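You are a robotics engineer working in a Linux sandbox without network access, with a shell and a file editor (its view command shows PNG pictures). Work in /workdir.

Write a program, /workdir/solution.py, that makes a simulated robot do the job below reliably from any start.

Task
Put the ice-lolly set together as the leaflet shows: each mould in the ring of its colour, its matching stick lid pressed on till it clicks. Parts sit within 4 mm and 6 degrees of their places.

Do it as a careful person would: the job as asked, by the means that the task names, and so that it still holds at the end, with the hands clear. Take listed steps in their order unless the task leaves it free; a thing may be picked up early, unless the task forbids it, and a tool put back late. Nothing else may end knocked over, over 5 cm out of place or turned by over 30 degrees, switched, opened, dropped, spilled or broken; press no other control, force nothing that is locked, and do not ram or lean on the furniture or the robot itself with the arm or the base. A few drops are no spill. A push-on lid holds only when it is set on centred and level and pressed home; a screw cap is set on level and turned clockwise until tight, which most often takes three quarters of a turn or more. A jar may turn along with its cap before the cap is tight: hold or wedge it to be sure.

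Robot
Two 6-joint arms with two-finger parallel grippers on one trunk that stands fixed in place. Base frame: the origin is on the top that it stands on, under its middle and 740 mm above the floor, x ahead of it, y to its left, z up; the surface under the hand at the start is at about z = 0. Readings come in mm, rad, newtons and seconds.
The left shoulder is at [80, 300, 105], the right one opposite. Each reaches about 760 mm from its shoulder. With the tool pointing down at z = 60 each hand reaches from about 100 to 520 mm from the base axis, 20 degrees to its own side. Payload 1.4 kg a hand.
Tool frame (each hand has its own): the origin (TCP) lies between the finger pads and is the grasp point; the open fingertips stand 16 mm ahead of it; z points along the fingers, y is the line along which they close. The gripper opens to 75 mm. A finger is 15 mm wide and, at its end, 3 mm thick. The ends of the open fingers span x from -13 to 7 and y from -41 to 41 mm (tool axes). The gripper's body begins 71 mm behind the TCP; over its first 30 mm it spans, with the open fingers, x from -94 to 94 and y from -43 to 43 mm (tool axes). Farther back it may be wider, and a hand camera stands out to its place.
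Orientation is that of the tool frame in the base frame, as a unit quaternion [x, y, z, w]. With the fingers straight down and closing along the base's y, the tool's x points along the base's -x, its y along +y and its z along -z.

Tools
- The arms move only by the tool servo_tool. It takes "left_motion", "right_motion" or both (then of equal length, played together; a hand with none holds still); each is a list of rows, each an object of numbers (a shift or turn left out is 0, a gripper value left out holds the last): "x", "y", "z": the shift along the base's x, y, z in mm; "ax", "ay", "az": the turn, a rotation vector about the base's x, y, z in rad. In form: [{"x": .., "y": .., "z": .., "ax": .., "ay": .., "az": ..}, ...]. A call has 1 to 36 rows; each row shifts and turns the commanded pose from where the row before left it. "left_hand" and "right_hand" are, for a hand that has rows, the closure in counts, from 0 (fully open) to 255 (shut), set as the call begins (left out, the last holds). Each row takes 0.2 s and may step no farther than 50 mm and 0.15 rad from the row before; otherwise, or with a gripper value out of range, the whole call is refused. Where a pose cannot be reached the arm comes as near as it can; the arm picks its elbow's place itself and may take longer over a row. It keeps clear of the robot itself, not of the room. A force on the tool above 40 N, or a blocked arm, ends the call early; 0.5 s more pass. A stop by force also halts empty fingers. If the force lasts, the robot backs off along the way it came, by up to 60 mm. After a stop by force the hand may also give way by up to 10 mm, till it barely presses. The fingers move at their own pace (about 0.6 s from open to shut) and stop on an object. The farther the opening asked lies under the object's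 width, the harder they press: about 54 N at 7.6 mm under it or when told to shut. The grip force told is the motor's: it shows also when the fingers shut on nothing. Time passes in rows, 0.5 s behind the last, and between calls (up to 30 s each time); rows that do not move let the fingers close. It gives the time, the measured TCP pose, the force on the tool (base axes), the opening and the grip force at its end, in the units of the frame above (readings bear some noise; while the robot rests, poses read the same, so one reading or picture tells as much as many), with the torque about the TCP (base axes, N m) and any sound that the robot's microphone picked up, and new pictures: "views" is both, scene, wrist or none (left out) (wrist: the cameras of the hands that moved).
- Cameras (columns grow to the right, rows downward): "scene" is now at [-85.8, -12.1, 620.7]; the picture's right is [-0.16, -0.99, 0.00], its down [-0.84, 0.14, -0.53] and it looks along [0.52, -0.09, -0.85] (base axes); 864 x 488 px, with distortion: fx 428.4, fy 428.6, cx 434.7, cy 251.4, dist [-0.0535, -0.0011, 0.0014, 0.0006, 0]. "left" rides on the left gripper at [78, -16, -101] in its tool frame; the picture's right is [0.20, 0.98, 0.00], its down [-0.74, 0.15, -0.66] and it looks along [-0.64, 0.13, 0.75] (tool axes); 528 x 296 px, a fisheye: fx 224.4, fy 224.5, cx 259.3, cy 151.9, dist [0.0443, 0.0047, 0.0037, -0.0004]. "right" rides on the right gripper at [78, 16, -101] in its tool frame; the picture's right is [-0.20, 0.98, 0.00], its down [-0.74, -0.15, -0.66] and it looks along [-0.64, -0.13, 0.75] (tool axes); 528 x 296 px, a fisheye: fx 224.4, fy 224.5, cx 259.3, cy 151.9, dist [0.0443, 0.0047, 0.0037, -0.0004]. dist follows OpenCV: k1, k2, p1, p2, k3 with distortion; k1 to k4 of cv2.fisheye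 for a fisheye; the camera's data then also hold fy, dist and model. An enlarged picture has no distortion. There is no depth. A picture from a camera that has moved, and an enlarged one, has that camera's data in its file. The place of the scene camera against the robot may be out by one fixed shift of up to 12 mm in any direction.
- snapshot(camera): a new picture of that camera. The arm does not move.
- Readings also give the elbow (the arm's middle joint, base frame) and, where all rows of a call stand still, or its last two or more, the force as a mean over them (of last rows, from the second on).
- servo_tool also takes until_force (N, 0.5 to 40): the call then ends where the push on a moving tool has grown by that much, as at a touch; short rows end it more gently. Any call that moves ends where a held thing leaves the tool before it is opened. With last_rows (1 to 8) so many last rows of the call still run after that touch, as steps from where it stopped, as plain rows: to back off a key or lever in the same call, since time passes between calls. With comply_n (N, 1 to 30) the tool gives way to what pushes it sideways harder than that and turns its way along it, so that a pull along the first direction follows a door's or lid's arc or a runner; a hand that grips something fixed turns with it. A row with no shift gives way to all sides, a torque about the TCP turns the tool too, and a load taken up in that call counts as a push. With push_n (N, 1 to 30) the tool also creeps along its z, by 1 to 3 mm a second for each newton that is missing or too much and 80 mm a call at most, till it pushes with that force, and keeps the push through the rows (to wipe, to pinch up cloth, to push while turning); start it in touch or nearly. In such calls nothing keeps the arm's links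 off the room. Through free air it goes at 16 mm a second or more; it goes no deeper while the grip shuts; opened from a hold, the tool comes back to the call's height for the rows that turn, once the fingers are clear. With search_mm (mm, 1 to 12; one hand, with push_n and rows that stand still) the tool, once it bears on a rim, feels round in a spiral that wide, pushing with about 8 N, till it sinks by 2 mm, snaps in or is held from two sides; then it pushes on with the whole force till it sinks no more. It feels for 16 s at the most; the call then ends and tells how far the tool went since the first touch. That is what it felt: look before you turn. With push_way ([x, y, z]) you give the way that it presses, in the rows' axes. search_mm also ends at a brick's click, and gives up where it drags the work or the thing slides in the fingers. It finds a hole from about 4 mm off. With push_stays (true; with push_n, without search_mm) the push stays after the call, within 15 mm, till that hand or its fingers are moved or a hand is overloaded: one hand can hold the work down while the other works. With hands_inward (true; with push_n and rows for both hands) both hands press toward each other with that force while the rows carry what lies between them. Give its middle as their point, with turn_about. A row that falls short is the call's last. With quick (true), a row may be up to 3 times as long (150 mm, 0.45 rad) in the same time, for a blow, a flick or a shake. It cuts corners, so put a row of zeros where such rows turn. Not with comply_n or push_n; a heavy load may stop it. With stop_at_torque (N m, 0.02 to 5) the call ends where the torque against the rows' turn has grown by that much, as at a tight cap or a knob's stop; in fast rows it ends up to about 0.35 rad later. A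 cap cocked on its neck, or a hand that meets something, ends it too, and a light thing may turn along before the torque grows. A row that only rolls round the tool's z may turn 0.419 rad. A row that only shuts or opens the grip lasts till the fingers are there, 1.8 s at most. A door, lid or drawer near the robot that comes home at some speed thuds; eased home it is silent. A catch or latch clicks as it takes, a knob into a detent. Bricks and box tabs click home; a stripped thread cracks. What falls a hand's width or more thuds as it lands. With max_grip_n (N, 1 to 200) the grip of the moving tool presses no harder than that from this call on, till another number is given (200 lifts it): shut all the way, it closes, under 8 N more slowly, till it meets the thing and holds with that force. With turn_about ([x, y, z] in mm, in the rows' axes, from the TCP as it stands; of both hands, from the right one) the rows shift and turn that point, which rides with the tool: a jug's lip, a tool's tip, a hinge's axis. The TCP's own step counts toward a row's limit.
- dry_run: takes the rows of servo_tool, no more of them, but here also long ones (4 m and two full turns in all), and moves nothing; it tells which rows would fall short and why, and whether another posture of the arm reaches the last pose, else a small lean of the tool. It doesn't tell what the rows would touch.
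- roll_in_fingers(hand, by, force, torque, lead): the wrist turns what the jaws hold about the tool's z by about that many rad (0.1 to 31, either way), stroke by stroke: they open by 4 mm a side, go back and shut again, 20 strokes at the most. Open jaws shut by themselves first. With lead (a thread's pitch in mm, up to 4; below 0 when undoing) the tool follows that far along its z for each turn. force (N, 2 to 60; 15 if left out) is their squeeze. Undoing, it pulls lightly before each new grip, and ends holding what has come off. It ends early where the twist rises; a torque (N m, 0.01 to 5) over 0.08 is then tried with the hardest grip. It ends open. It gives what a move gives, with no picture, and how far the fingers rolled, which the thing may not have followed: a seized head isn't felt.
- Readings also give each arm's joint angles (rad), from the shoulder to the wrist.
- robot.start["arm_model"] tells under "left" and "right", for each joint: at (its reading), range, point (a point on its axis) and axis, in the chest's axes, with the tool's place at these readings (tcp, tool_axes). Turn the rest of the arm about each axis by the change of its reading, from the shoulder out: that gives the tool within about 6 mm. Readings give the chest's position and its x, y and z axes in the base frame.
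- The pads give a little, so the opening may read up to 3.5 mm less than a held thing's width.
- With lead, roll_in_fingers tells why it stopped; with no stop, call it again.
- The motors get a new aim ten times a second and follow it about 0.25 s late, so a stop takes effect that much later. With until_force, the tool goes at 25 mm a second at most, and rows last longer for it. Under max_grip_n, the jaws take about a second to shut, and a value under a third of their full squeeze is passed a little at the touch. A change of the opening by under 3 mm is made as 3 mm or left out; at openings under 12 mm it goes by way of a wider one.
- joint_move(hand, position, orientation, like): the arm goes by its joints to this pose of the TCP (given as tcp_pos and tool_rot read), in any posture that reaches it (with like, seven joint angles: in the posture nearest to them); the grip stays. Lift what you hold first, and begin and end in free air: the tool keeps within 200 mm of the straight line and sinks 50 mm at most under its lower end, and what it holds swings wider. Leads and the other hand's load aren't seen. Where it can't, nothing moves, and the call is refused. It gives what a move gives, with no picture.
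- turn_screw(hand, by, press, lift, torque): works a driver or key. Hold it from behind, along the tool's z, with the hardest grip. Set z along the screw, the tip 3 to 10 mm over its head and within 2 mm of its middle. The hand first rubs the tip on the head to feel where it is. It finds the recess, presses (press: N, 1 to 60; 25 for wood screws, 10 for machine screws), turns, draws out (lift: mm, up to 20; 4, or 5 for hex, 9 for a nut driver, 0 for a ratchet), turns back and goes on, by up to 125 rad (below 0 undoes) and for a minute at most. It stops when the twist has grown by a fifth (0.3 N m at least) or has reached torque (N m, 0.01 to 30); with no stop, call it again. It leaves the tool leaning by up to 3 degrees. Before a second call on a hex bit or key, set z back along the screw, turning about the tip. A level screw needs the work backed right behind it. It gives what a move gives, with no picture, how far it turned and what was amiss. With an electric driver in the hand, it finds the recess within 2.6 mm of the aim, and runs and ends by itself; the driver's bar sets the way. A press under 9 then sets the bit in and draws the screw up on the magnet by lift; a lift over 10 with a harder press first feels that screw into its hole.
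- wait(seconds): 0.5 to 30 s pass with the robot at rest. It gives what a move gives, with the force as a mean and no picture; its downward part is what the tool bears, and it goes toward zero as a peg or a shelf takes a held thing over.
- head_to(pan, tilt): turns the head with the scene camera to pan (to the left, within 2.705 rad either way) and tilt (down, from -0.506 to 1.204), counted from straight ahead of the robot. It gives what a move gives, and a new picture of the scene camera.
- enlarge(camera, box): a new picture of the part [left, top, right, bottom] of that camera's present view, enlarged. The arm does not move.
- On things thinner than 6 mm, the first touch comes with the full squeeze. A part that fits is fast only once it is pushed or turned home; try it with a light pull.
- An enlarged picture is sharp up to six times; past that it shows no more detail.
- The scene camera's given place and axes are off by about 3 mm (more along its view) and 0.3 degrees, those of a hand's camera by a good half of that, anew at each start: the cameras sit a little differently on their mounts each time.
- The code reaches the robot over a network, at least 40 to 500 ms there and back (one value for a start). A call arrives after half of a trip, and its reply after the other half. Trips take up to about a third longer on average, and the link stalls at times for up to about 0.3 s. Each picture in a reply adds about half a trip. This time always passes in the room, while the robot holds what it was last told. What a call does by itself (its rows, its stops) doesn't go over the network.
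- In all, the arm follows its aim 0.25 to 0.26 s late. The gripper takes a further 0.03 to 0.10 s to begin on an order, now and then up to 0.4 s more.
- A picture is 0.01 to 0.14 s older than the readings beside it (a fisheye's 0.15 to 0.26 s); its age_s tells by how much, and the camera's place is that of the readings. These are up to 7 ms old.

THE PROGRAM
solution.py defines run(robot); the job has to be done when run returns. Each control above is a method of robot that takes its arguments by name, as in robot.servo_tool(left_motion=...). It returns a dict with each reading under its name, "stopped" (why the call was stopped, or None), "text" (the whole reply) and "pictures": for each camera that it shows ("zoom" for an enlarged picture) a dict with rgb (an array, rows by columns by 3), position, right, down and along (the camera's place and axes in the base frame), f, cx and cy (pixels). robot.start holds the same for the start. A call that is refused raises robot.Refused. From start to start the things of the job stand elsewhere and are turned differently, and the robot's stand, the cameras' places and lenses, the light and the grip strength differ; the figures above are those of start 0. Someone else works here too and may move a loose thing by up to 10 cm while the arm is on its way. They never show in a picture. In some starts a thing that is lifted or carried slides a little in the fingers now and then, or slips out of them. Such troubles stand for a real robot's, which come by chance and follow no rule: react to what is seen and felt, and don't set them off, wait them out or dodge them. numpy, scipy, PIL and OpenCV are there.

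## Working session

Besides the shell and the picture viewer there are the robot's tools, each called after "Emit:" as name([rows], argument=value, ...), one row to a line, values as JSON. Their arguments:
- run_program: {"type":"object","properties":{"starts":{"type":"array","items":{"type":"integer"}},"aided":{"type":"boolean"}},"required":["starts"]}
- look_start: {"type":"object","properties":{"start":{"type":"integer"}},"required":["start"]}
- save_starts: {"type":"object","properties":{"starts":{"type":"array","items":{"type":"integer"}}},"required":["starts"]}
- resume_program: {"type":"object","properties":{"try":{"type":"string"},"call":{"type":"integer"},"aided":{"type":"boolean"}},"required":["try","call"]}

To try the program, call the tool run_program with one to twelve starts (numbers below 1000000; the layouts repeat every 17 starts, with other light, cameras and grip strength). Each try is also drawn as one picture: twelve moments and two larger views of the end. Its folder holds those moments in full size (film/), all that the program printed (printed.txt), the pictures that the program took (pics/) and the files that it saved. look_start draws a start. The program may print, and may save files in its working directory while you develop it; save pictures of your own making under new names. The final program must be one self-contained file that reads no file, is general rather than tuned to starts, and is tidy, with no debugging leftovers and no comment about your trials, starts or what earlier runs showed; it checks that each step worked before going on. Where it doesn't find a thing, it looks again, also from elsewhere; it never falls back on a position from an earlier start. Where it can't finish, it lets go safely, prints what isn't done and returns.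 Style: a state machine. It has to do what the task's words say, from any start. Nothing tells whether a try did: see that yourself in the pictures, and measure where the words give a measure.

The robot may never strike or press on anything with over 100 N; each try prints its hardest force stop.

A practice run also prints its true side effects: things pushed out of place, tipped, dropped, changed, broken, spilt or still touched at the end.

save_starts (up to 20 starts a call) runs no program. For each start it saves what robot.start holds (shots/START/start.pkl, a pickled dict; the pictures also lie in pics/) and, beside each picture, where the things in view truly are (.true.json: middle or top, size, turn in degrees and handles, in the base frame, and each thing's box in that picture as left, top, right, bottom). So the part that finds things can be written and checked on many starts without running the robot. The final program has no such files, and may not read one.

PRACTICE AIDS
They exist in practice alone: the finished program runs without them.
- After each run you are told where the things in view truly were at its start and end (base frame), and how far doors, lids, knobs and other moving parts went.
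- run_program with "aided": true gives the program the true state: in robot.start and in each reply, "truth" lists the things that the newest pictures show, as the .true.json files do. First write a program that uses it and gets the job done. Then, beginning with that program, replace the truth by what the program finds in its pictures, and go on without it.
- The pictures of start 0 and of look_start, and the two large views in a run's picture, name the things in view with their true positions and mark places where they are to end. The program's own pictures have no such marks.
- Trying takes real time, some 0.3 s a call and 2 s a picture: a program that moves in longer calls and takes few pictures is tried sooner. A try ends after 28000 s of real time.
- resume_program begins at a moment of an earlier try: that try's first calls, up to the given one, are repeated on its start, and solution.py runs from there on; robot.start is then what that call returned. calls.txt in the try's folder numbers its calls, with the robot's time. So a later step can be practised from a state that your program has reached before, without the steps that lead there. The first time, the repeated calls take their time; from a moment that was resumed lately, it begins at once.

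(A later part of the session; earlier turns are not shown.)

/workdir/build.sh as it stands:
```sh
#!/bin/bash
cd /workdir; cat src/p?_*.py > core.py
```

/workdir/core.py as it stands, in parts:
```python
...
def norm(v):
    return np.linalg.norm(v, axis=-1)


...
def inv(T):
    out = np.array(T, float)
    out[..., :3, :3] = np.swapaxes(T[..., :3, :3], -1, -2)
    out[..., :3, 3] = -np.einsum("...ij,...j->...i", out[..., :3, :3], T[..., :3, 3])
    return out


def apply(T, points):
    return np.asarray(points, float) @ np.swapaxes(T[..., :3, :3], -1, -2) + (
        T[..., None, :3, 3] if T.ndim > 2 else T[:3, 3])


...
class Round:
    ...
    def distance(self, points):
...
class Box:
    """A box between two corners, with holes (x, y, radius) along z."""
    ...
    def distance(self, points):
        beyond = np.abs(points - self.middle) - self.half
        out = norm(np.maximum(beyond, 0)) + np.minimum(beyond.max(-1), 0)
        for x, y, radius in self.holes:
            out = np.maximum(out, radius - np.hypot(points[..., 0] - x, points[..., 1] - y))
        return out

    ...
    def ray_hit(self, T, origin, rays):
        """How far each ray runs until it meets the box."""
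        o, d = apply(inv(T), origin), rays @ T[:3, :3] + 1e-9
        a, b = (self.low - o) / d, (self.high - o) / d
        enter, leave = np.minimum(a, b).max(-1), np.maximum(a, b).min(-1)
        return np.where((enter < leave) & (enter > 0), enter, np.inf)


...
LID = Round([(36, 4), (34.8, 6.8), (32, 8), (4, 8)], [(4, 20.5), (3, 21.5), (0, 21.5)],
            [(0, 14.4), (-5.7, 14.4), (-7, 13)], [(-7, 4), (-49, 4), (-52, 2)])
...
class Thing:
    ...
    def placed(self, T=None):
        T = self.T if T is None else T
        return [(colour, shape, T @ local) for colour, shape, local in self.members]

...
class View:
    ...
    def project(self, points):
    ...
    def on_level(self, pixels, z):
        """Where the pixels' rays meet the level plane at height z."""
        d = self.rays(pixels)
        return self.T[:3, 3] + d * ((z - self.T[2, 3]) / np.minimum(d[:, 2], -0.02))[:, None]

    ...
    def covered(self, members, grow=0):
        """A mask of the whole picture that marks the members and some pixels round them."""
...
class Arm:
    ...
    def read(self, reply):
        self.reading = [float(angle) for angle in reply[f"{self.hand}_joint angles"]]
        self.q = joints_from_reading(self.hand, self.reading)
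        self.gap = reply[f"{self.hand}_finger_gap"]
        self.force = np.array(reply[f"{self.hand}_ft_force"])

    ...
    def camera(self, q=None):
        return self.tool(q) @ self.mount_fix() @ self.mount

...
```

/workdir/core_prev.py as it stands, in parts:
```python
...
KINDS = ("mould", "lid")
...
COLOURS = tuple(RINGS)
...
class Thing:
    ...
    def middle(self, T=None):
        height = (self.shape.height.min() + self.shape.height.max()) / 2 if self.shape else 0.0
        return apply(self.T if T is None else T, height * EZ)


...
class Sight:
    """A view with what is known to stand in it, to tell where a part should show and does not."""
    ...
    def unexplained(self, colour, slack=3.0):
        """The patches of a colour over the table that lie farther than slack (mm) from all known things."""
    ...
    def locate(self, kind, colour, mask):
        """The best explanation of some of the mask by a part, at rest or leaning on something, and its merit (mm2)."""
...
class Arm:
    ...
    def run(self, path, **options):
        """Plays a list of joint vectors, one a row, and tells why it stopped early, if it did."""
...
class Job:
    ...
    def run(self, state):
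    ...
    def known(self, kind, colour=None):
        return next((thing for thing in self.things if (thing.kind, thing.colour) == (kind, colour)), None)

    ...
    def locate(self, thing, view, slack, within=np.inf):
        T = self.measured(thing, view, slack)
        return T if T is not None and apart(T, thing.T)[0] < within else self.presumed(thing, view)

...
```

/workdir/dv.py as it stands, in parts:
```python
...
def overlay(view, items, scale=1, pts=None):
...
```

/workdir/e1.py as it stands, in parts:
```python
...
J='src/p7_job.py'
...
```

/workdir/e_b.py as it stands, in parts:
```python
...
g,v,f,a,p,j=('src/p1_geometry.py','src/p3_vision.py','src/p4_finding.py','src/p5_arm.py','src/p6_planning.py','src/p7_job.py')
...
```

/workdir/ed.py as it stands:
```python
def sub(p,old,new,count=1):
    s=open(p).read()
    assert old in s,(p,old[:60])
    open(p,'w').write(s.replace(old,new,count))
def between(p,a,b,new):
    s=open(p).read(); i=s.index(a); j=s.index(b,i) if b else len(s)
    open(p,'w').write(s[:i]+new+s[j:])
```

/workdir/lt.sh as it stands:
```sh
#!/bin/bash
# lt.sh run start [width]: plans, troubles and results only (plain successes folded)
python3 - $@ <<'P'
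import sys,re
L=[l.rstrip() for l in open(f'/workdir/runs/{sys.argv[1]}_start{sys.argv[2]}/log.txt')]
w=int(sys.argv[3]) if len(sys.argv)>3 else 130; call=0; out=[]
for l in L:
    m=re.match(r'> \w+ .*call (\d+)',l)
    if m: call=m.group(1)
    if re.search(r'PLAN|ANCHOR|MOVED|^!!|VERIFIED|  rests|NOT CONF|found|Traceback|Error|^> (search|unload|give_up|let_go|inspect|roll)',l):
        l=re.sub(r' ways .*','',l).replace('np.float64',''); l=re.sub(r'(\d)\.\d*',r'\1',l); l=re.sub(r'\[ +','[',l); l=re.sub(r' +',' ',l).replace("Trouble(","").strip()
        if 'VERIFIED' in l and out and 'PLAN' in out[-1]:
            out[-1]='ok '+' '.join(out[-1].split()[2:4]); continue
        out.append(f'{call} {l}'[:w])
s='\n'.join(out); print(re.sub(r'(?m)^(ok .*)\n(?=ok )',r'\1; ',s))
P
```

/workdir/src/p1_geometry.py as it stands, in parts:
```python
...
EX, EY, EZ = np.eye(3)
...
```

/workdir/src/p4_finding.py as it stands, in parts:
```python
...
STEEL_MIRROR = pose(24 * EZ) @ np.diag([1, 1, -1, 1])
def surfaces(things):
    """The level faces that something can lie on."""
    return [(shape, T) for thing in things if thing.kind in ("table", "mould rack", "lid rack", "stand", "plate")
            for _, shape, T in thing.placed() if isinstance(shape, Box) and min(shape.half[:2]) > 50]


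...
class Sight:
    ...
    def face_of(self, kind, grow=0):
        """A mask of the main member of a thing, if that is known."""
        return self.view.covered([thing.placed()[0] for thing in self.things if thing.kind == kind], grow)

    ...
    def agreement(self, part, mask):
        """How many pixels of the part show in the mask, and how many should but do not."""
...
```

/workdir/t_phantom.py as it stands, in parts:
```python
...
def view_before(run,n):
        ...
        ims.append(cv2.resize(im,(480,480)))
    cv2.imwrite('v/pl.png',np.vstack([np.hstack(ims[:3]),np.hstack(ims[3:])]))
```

```bash
cd /workdir && cat > t_ph2.py <<'E'
from t_phantom import *
import core_prev
def one(run):
    out=[]; cnt=0
    for f in sorted(glob.glob(run+'/state_*_choose.pkl'),key=lambda f:int(f.split('_')[-2])):
        n=int(f.split('_')[-2])
        try: J,v,what=view_before(run,n)
        except Exception as e: out.append(f'{run} {n} ERR {e}'); continue
        if v is None or J.hold is not None: continue
        if what=='scene' and cnt%3: cnt+=1; continue
        cnt+=1
        S=Sight(v,J.things)
        for c in COLOURS:
            if not all(J.known(k,c) and J.known(k,c).sure for k in KINDS): continue
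            old=core_prev.Sight.unexplained(S,c); new=S.unexplained(c); r=[]
            for m in (old,new):
                if r and np.array_equal(old,new): r.append(r[0]); continue
                p,merit=S.locate('lid',c,m) if m.sum()>=30 else (None,0)
                r.append((round(merit),p))
            if max(x[0] for x in r)>=25:
                out.append(f"{run[5:]} {n} {what} {c} old {r[0][0]} new {r[1][0]} "+(f"{r[1][1].middle().round()} lid at {J.known('lid',c).middle().round()} mould {J.known('mould',c).middle().round()}" if r[1][0]>=25 else ''))
    return out
if __name__=='__main__':
    runs=sorted(sum((glob.glob(f'runs/{r}_start*') for r in sys.argv[1:]),[]))
    for l in Pool(2).imap(one,runs):
        for x in l: print(x,flush=True)
E
time timeout 560 python3 t_ph2.py 043 > v/ph043.txt; wc -l v/ph043.txt; grep -c "new 0" v/ph043.txt; grep "lid at\|ERR" v/ph043.txt | cut -c1-170 | head -50
```

```text
0 v/ph043.txt
0multiprocessing.pool.RemoteTraceback: 
"""
Traceback (most recent call last):
  File "/workdir/t_ph2.py", line 15, in one
    old=core_prev.Sight.unexplained(S,c); new=S.unexplained(c); r=[]
  File "/workdir/core_prev.py", line 967, in unexplained
    top, T = surfaces(thing for thing in self.things if thing.kind == "table")[0]
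             ~~~~~~~~~~~~~~~~~~~~~~~~~~~~~~~~~~~~~~~~~~~~~~~~~~~~~~~~~~~~~~~~~^^^
IndexError: list index out of range
"""

The above exception was the direct cause of the following exception:

Traceback (most recent call last):
  File "/workdir/t_ph2.py", line 25, in <module>
    for l in Pool(2).imap(one,runs):
             ~~~~~~~~~~~~^^^^^^^^^^
IndexError: list index out of range

real	0m1.507s
user	0m2.562s
sys	0m0.193s
```

```bash
cd /workdir && sed -i 's/^import core_prev$/import core_prev; core_prev.Box=core.Box/' t_ph2.py && time timeout 570 python3 t_ph2.py 043 > v/ph043.txt; wc -l v/ph043.txt; grep -c "new 0" v/ph043.txt; grep "lid at\|ERR" v/ph043.txt | cut -c1-170 | head -50
```

```text
59 v/ph043.txt
56
043_start138 378 mosaic orange old 104 new 136 [406. -84.  24.] lid at [254. -57.  30.] mould [255. -69.  54.]
043_start151 169 scene orange old 60 new 60 [264.  74.  30.] lid at [ 412. -178.   56.] mould [316.  82.  54.]
real	0m43.196s
user	1m16.373s
sys	0m2.565s
```

```bash
cd /workdir && timeout 500 python3 t_ph2.py 041 042 > v/ph042.txt; wc -l v/ph042.txt; grep -c "new 0" v/ph042.txt; grep "lid at\|ERR" v/ph042.txt | cut -c1-170 | head -30
cat > t_ph3.py <<'E'
from t_phantom import *
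ims=[]
for l in sys.stdin:
    if 'lid at' not in l: continue
    run,n,what,c=l.split()[:4]; J,v,what=view_before('runs/'+run,int(n))
    S=Sight(v,J.things); m=S.unexplained(c); p,merit=S.locate('lid',c,m)
    im=overlay(v,[(LID,p.T)] if p else []); im[m>0]=(255,0,255)
    ctr=v.project(p.middle()[None])[0].astype(int); h=int(90*v.focal[0]/norm(p.middle()-v.T[:3,3]))
    im=cv2.copyMakeBorder(im,h,h,h,h,0)[ctr[1]:ctr[1]+2*h,ctr[0]:ctr[0]+2*h]
    im=cv2.resize(im,(360,360)); cv2.putText(im,f'{run} {n} {c}',(4,16),0,0.5,(0,0,0),1); ims.append(im)
ims=ims[:12]; ims+=[0*ims[0]]*(-len(ims)%4)
cv2.imwrite('v/pl.png',np.vstack([np.hstack(ims[i:i+4]) for i in range(0,len(ims),4)]))
E
cat v/ph043.txt v/ph042.txt | python3 t_ph3.py
```

```text
71 v/ph042.txt
39
041_start117 107 scene yellow old 116 new 116 [331.  74.  30.] lid at [ 493. -252.   56.] mould [381.  82.  54.]
041_start117 236 mosaic blue old 89 new 89 [269. -14.  30.] lid at [492. -16.  24.] mould [315.  -9.  54.]
042_start124 52 wrist purple old 67 new 67 [ 621. -400.   18.] lid at [ 414. -652.   24.] mould [416. 125.  50.]
042_start125 42 wrist purple old 99 new 99 [ 646. -196.   24.] lid at [ 405. -487.   24.] mould [416. 326.  50.]
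042_start127 484 mosaic yellow old 179 new 179 [ 498. -280.   56.] lid at [ 498. -286.   56.] mould [296. -38.  54.]
042_start127 484 mosaic orange old 32 new 32 [388. -24.  36.] lid at [ 451. -129.   24.] mould [360. -40.  54.]
042_start127 484 mosaic red old 248 new 248 [ 370. -427.   32.] lid at [ 377. -439.   24.] mould [424. -41.  55.]
042_start127 484 mosaic purple old 207 new 207 [ 422. -359.   56.] lid at [ 423. -365.   56.] mould [299.  54.  54.]
042_start127 504 mosaic yellow old 403 new 403 [ 507. -275.   56.] lid at [ 498. -286.   56.] mould [296. -38.  54.]
042_start127 504 mosaic purple old 459 new 459 [ 433. -356.   56.] lid at [ 423. -365.   56.] mould [299.  54.  54.]
042_start127 510 scene purple old 334 new 334 [ 433. -356.   56.] lid at [ 423. -365.   56.] mould [298.  54.  55.]
042_start127 574 scene purple old 273 new 273 [ 434. -356.   56.] lid at [ 423. -365.   56.] mould [298.  54.  55.]
042_start127 649 scene purple old 303 new 303 [ 433. -356.   56.] lid at [ 423. -365.   56.] mould [298.  54.  55.]
042_start134 50 mosaic yellow old 34 new 34 [ 500. -255.   56.] lid at [ 494. -251.   56.] mould [271. 432.  51.]
042_start134 50 mosaic orange old 184 new 29 [ 417. -181.   57.] lid at [ 412. -178.   56.] mould [390. 131.  20.]
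042_start134 50 mosaic green old 36 new 36 [ 424. -261.   56.] lid at [ 419. -258.   56.] mould [477. 374.  50.]
042_start134 104 mosaic yellow old 35 new 35 [ 500. -255.   56.] lid at [ 494. -251.   56.] mould [271. 432.  51.]
042_start134 104 mosaic orange old 122 new 30 [ 417. -181.   57.] lid at [ 412. -178.   56.] mould [390. 131.  20.]
042_start134 104 mosaic green old 38 new 38 [ 424. -261.   56.] lid at [ 419. -258.   56.] mould [477. 374.  50.]
042_start134 266 mosaic yellow old 42 new 42 [ 500. -255.   56.] lid at [ 494. -251.   56.] mould [271. 432.  51.]
042_start134 266 mosaic orange old 130 new 46 [386. 105.  36.] lid at [ 412. -178.   56.] mould [390. 131.  20.]
042_start134 266 mosaic green old 37 new 37 [ 424. -261.   56.] lid at [ 419. -258.   56.] mould [477. 374.  50.]
042_start134 330 mosaic yellow old 40 new 40 [ 500. -255.   56.] lid at [ 494. -251.   56.] mould [271. 432.  51.]
042_start134 330 mosaic orange old 123 new 53 [387. 105.  36.] lid at [ 412. -178.   56.] mould [390. 131.  20.]
042_start134 330 mosaic green old 35 new 35 [ 424. -261.   56.] lid at [ 419. -258.   56.] mould [477. 374.  50.]
042_start134 546 mosaic yellow old 119 new 119 [421.  79.  30.] lid at [ 494. -251.   56.] mould [271. 432.  51.]
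042_start134 546 mosaic orange old 137 new 137 [419. 111.  30.] lid at [ 412. -178.   56.] mould [390. 131.  20.]
042_start134 546 mosaic red old 61 new 61 [288.  53.  30.] lid at [ 566. -367.   24.] mould [249. 349.  51.]
042_start134 546 mosaic purple old 36 new 36 [395. -16.  36.] lid at [ 426. -338.   56.] mould [416. 326.  50.]
042_start134 546 mosaic blue old 39 new 39 [348. -20.  30.] lid at [493. -16.  24.] mould [479. 265.  50.]
```

View /workdir/v/pl.png

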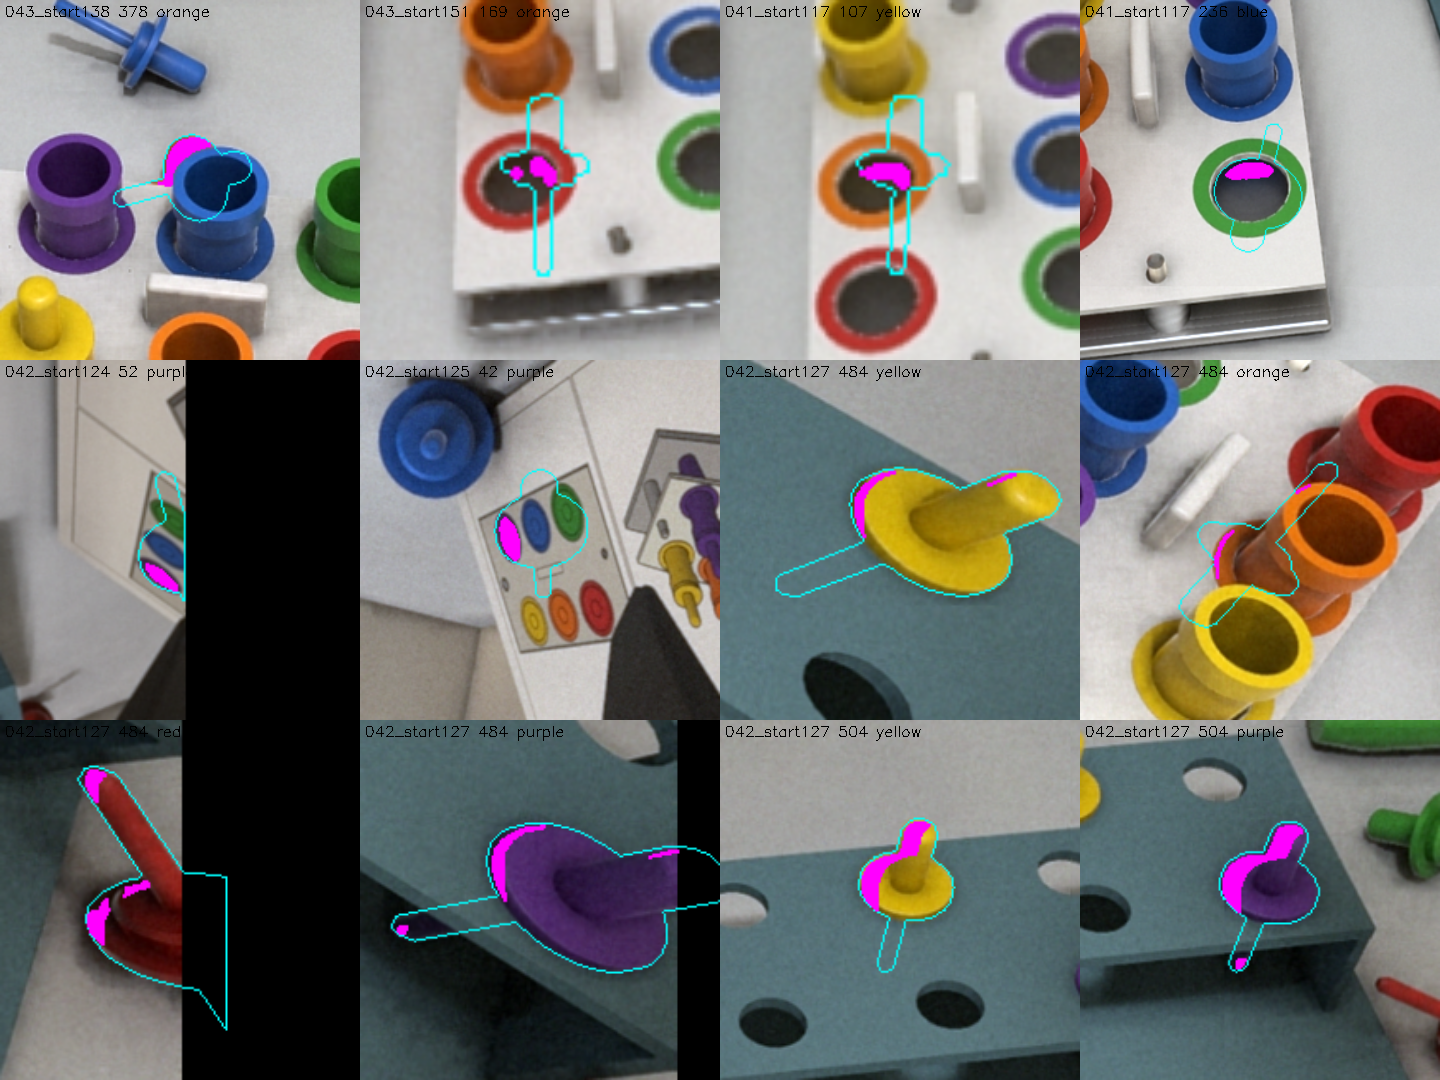

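```bash
cd /workdir && PYTHONPATH=. python3 - <<'E'
from ed import *
p='src/p4_finding.py'
between(p,'    def face_of(self','    def agreement(self','''    def meets(self, kind, pixels):
        """Which of the pixels' rays meet the main member of a thing, if that is known."""
        eye, rays = self.view.T[:3, 3], self.view.rays(pixels)
        for _, box, T in (thing.placed()[0] for thing in self.things if thing.kind == kind):
            depth = np.minimum(box.ray_hit(T, eye, rays), 1e4)
            return box.distance(apply(inv(T), eye + depth[:, None] * rays)) < 0.1
        return np.zeros(len(rays), bool)

    def unexplained(self, colour):
        """The patches of a colour over the table that are neither known things nor their blurred image in the steel."""
        view = self.view
        per_mm = view.focal[0] / view.T[2, 3] / 1.4
        known = [member for thing in self.things for member in thing.placed() if member[0] == colour]
        images = [(colour, shape, STEEL_MIRROR @ T) for _, shape, T in known if shape.solid]
        mask = view.mask(colour) * (1 - view.covered(known, 1 + int(3 * per_mm)))
        if not mask.any():
            return mask
        pixels = np.argwhere(mask)[:, ::-1]
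        at = pixels[:, 1], pixels[:, 0]
        on_steel = self.meets("stand", pixels) & ~self.meets("plate", pixels)
        mask[at] = ~(on_steel & (view.covered(images, int(20 * per_mm))[at] > 0))
        top, T = surfaces(thing for thing in self.things if thing.kind == "table")[0]
        over_table = top.distance(apply(inv(T), view.on_level(pixels, -15))) < -12
        _, labels = cv2.connectedComponents(mask)
        wanted = np.isin(labels, labels[at][over_table & ~self.meets("leaflet", pixels)])
        return cv2.morphologyEx(mask * wanted, cv2.MORPH_OPEN, np.ones((2, 2)))

''')
E
./build.sh; python3 t_phantom.py;  timeout 500 python3 t_ph2.py 041 042 043 > v/ph042.txt; wc -l v/ph042.txt; grep -c "new 0" v/ph042.txt; grep "lid at\|ERR" v/ph042.txt | grep -v "042_start127\|042_start134" | cut -c1-170 | head -30
```

```text
292 mosaic 307 [405.5 -84.   24.1] 137.8467331705151 (np.float64(309.0), np.float64(9.0)) [307]
295 wrist 0 None 0.0 None []
311 mosaic 65 [ 390.9 -103.6   19.3] 32.82865869786637 (np.float64(75.0), np.float64(0.0)) [65]
314 wrist 0 None 0.0 None []
335 mosaic 309 [405.2 -84.4  24.1] 134.03833683056016 (np.float64(300.0), np.float64(12.0)) [303]
353 mosaic 63 [387.6 -91.4  19.3] 31.210951614822633 (np.float64(63.0), np.float64(0.0)) [63]
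130 v/ph042.txt
95
042_start124 52 wrist purple old 67 new 67 [ 621. -400.   18.] lid at [ 414. -652.   24.] mould [416. 125.  50.]
042_start125 42 wrist purple old 99 new 99 [ 646. -196.   24.] lid at [ 405. -487.   24.] mould [416. 326.  50.]
043_start138 378 mosaic orange old 104 new 136 [406. -84.  24.] lid at [254. -57.  30.] mould [255. -69.  54.]
```

```bash
cd /workdir && cat > t_ph4.py <<'E'
from t_phantom import *
ims=[]
for run,n in (('042_start124',52),('042_start125',42)):
    J,v,what=view_before('runs/'+run,n); S=Sight(v,J.things)
    grid=np.stack(np.meshgrid(*(np.arange(k) for k in v.size)),-1).reshape(-1,2)
    m=S.meets('leaflet',grid).reshape(v.size[::-1])
    im=overlay(v,[(s,T) for t in J.things if t.shape for c,s,T in t.placed()]); im[m]=im[m]*(1,1,0.6)
    print(v.T[:3,3],[ (a.hand,a.camera()[:3,3]) for a in J.arms],J.known('leaflet').T[:3,3])
    ims.append(im)
cv2.imwrite('v/pl.png',np.hstack(ims))
E
python3 t_ph4.py; grep -n "call 52\|call 42" runs/042_start124/log.txt runs/042_start125/log.txt | head; sed -n 50,53p runs/042_start124/calls.txt
```

```text
[509.4 -43.1 148.7] [('left', array([294.1, 282.9, 501.1])), ('right', array([509.8, -43. , 149.2]))] [ 577.9 -183.8    0. ]
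[454.  198.4 141.4] [('left', array([453.8, 197.7, 141.3])), ('right', array([ 282.9, -282.4,  504.7]))] [584.   49.1   0. ]
runs/042_start124/log.txt:41:> choose  call 52
runs/042_start124/log.txt:43:> reach plate call 52
runs/042_start124/log.txt:622:> grasp blue lid call 423
runs/042_start124/log.txt:627:> carry blue lid call 426
runs/042_start124/log.txt:630:> seat_lid blue lid call 428
runs/042_start125/log.txt:38:> choose  call 42
runs/042_start125/log.txt:40:> reach plate call 42
runs/042_start125/log.txt:55:> carry plate call 52
runs/042_start125/log.txt:619:> grasp blue lid call 423
runs/042_start125/log.txt:623:> carry blue lid call 426
50 121.2 s servo_tool
51 121.3 s snapshot
52 121.5 s enlarge
53 124.6 s servo_tool
```

View /workdir/v/pl.png

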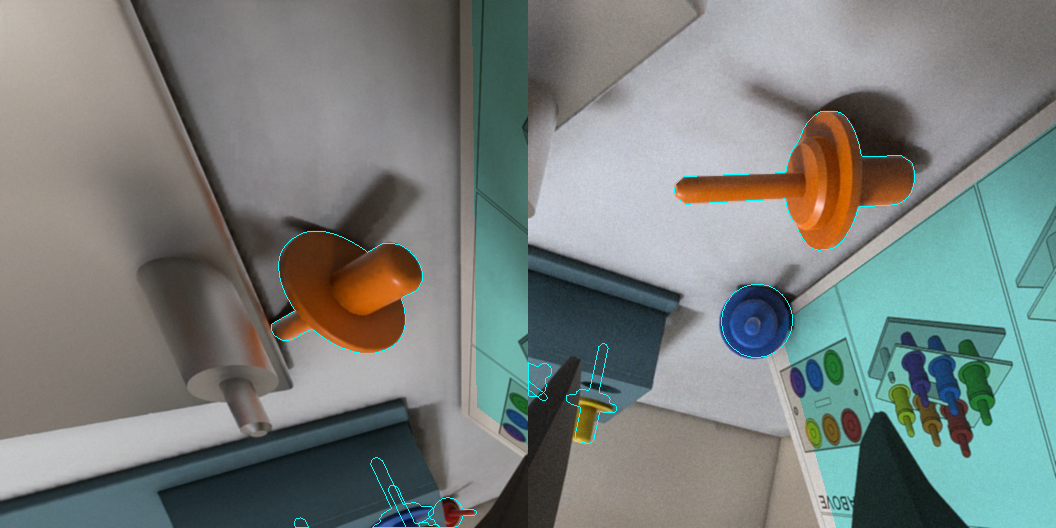

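```bash
cd /workdir && PYTHONPATH=. python3 - <<'E'
from ed import *
p='src/p4_finding.py'
between(p,'    def meets(self','    def unexplained(self','''    def meets(self, kind, pixels, margin=0.0):
        """Which of the pixels' rays meet the main member of a thing, if that is known."""
        eye, rays = self.view.T[:3, 3], self.view.rays(pixels)
        for _, box, T in (thing.placed()[0] for thing in self.things if thing.kind == kind):
            box = Box(box.low - margin, box.high + margin, box.holes)
            depth = np.minimum(box.ray_hit(T, eye, rays), 1e4)
            return box.distance(apply(inv(T), eye + depth[:, None] * rays)) < 0.1
        return np.zeros(len(rays), bool)

''')
sub(p,'''self.meets("stand", pixels) &''','''self.meets("stand", pixels, 2.0) &''')
sub(p,'''~self.meets("leaflet", pixels)''','''~self.meets("leaflet", pixels, 12 * EY)''')
E
grep -n "^EX\|EY" src/p1_geometry.py | head -3
./build.sh; timeout 500 python3 t_ph2.py 041 042 043 > v/ph042.txt; wc -l v/ph042.txt; grep -c "new 0" v/ph042.txt; grep "lid at\|ERR" v/ph042.txt | grep -v "042_start127\|042_start134" | cut -c1-170 | head -30; time python3 t_begin2.py 041 042 043 | grep "|"
```

```text
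20:EX, EY, EZ = np.eye(3)
130 v/ph042.txt
97
043_start138 378 mosaic orange old 104 new 136 [406. -84.  24.] lid at [254. -57.  30.] mould [255. -69.  54.]
Still running in the background as job /tmp/bash_jobs.1000/11094c4cf0fa (pid 13742).
```

```bash
cd /workdir && ./lt.sh 043 115 110 | head -90; echo ------; ./lt.sh 043 134 110 | grep -v "^ok" | head -50
```

```text
38 fit11 NOT CONFIRMED lid rack [378 -309 0 ] t0
49 PLAN blue mould [316 136 23] t73 right w42 lean -30 r0 to [283 -492 85 ] t0
70 rests blue mould [283 -495 38] t1
73 fit18 NOT CONFIRMED lid rack [378 -309 0 ] t0
ok plate [236; ok yellow mould
130 PLAN orange mould [500 78 42] t1 left w42 lean 30 r0 to SEAT
152 MOVED orange lolly mould [325, -3, 68] -> [324, -2, 55] t 0 call 153
154 VERIFIED orange mould [325 -2 54] t0
ok red mould; ok purple mould
203 PLAN blue mould [283 -495 38] t1 right w42 lean 30 r0 to SEAT
224 MOVED blue lolly mould [328, 90, 69] -> [328, 90, 55] t 0 call 225
226 VERIFIED blue mould [328 89 54] t0
ok green mould
252 > inspect yellow lid call 252
252 found yellow lid [418 -322 31 ] t112
255 PLAN yellow lid [418 -322 31 ] t112 right w74 lean 120 r4 to ROLL
259 MOVED yellow stick lid [418, -324, 32] -> [426, -327, 32] t 112 call 260
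263 > roll yellow lid call 263
265 found yellow lid [420 -324 37] t115
275 PLAN orange lid [375 -185 31] t127 right w43 lean 105 r1 to [182 -504 20] t71
291 MOVED orange stick lid [177, -507, 18] -> [175, -501, 18] t 70 call 292
293 rests orange lid [177 -504 15] t70
ok orange lid; ok red lid
352 PLAN purple lid [419 -392 56 ] t1 right w16 lean 45 r0 to [177 -294 20] t71
369 rests purple lid [171 -299 17] t70
373 PLAN green lid [357 -391 32] t113 right w16 lean 105 r2 to [163 133 20] t71
392 rests green lid [160 121 14] t70
395 PLAN yellow lid [420 -324 37] t115 right w73 lean 116 r3 to ROLL
401 > roll yellow lid call 401
401 MOVED yellow stick lid [424, -327, 32] -> [410, -319, 32] t 112 call 402
403 found yellow lid [410 -318 32] t112
413 PLAN yellow lid [410 -318 32] t112 right w75 lean 94 r3 to ROLL
421 > roll yellow lid call 421
423 found yellow lid [407 -314 37] t114
433 PLAN yellow lid [407 -314 37] t114 right w16 lean 89 r1 to PINCH
437 PLAN yellow lid [411 -317 32] t114 right w5 lean 112 r3 to ROLL
441 MOVED yellow stick lid [411, -317, 32] -> [418, -322, 32] t 112 call 442
442 > roll yellow lid call 442
442 MOVED yellow stick lid [418, -322, 32] -> [411, -317, 32] t 112 call 443
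444 found yellow lid [414 -318 29] t115
454 PLAN yellow lid [414 -318 29] t115 left w30 lean 103 r4 to ROLL
461 PLAN yellow lid [413 -317 37] t112 left w16 lean 127 r2 to PINCH
466 MOVED yellow stick lid [411, -317, 32] -> [422, -326, 32] t 112 call 467
466 MOVED right mould board [377, -309, 32] -> [387, -319, 32] t 0 call 467
470 !! grasp 'the fingers closed to 0 mm on the yellow lid')
471 MOVED yellow stick lid [421, -329, 32] -> [414, -323, 32] t 112 call 473
471 MOVED right mould board [387, -319, 32] -> [381, -313, 32] t 0 call 473
491 PLAN yellow lid [411 -320 37 ] t113 right w16 lean 99 r1 to PINCH
495 PLAN yellow lid [414 -323 32 ] t113 right w72 lean -76 r3 to ROLL
501 > roll yellow lid call 501
501 MOVED yellow stick lid [414, -323, 32] -> [381, -318, 32] t 112 call 502
503 found yellow lid [381 -317 32] t113
513 PLAN yellow lid [381 -317 32] t113 right w8 lean -75 r1 to [307 -325 28] t71
532 rests yellow lid [302 -333 25] t70
ok yellow lid; ok purple lid
591 PLAN blue lid [499 -104 24 ] t113 right w43 lean -67 r1 to [143 -481 20] t71
608 rests blue lid [150 -477 16] t71
ok blue lid; ok green lid
------
39 PLAN orange mould [386 132 24] t74 left w42 lean 60 r0 to [506 81 85 ] t0
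49 !! carry 'the left arm was stopped: stopped in row 11 (left hand): the held thing left the tool; the comman
51 found orange mould [497 101 18] t86
110 PLAN orange mould [497 101 18] t86 right w42 lean -45 r1 to [216 -472 85 ] t0
129 rests orange mould [218 -476 39 ] t1
133 PLAN orange mould [218 -476 39 ] t1 right w42 lean 30 r0 to SEAT
156 MOVED orange lolly mould [317, 81, 70] -> [315, 81, 55] t 0 call 157
158 VERIFIED orange mould [316 81 54] t0
322 PLAN red lid [565 -366 24] t112 right w43 lean 120 r1 to [259 -308 28] t71
326 PLAN red lid [570 -365 24] t113 right w43 lean 120 r1 to [330 -451 20] t71
347 rests red lid [330 -451 13] t70
350 PLAN red lid [330 -451 13] t70 right w16 lean 53 r0 to SEAT
350 !! reach 'the right arm was stopped: out of reach')
354 ANCHOR #356 t703 right off [3 -1 -3] 1d None time: 703 | left_tcp_pos: [292, 298, 622] | left_tool_rot: [-
426 PLAN blue lid [492 -16 24 ] t112 right w43 lean -105 r1 to [229 -489 20] t71
440 MOVED blue stick lid [234, -487, 18] -> [231, -478, 17] t 71 call 441
442 rests blue lid [232 -478 17] t71
```

```bash
cd /workdir; cat /tmp/bash_jobs.1000/11094c4cf0fa/rc 2>/dev/null; cat /tmp/bash_jobs.1000/11094c4cf0fa/stdout | tail -20; cat /tmp/bash_jobs.1000/11094c4cf0fa/stderr | tail; cmp core.py solution.py; cmp keep/v2.py solution.py && echo solution is v2; ps aux | grep t_begin2 | head -4
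```

```text
1
20:EX, EY, EZ = np.eye(3)
130 v/ph042.txt
97
043_start138 378 mosaic orange old 104 new 136 [406. -84.  24.] lid at [254. -57.  30.] mould [255. -69.  54.]

real	8m14.938s
user	15m48.862s
sys	0m12.832s
core.py solution.py differ: byte 42328, line 903
solution is v2
agent    13825  0.0  0.0   4320  2668 ?        S    02:16   0:00 grep t_begin2
```

```bash
cd /workdir && ./build.sh && cp core.py solution.py && cp core.py keep/v3.py && awk 'length>120' solution.py | wc -l && python3 -c "import ast;ast.parse(open('solution.py').read())" && grep -n "^import\|^from\|open(" solution.py
```

```text
0
7:from copy import copy
8:from itertools import combinations, islice, product
10:import cv2
11:import numpy as np
12:from scipy.optimize import least_squares
13:from scipy.sparse.csgraph import dijkstra
14:from scipy.spatial.transform import Rotation
```

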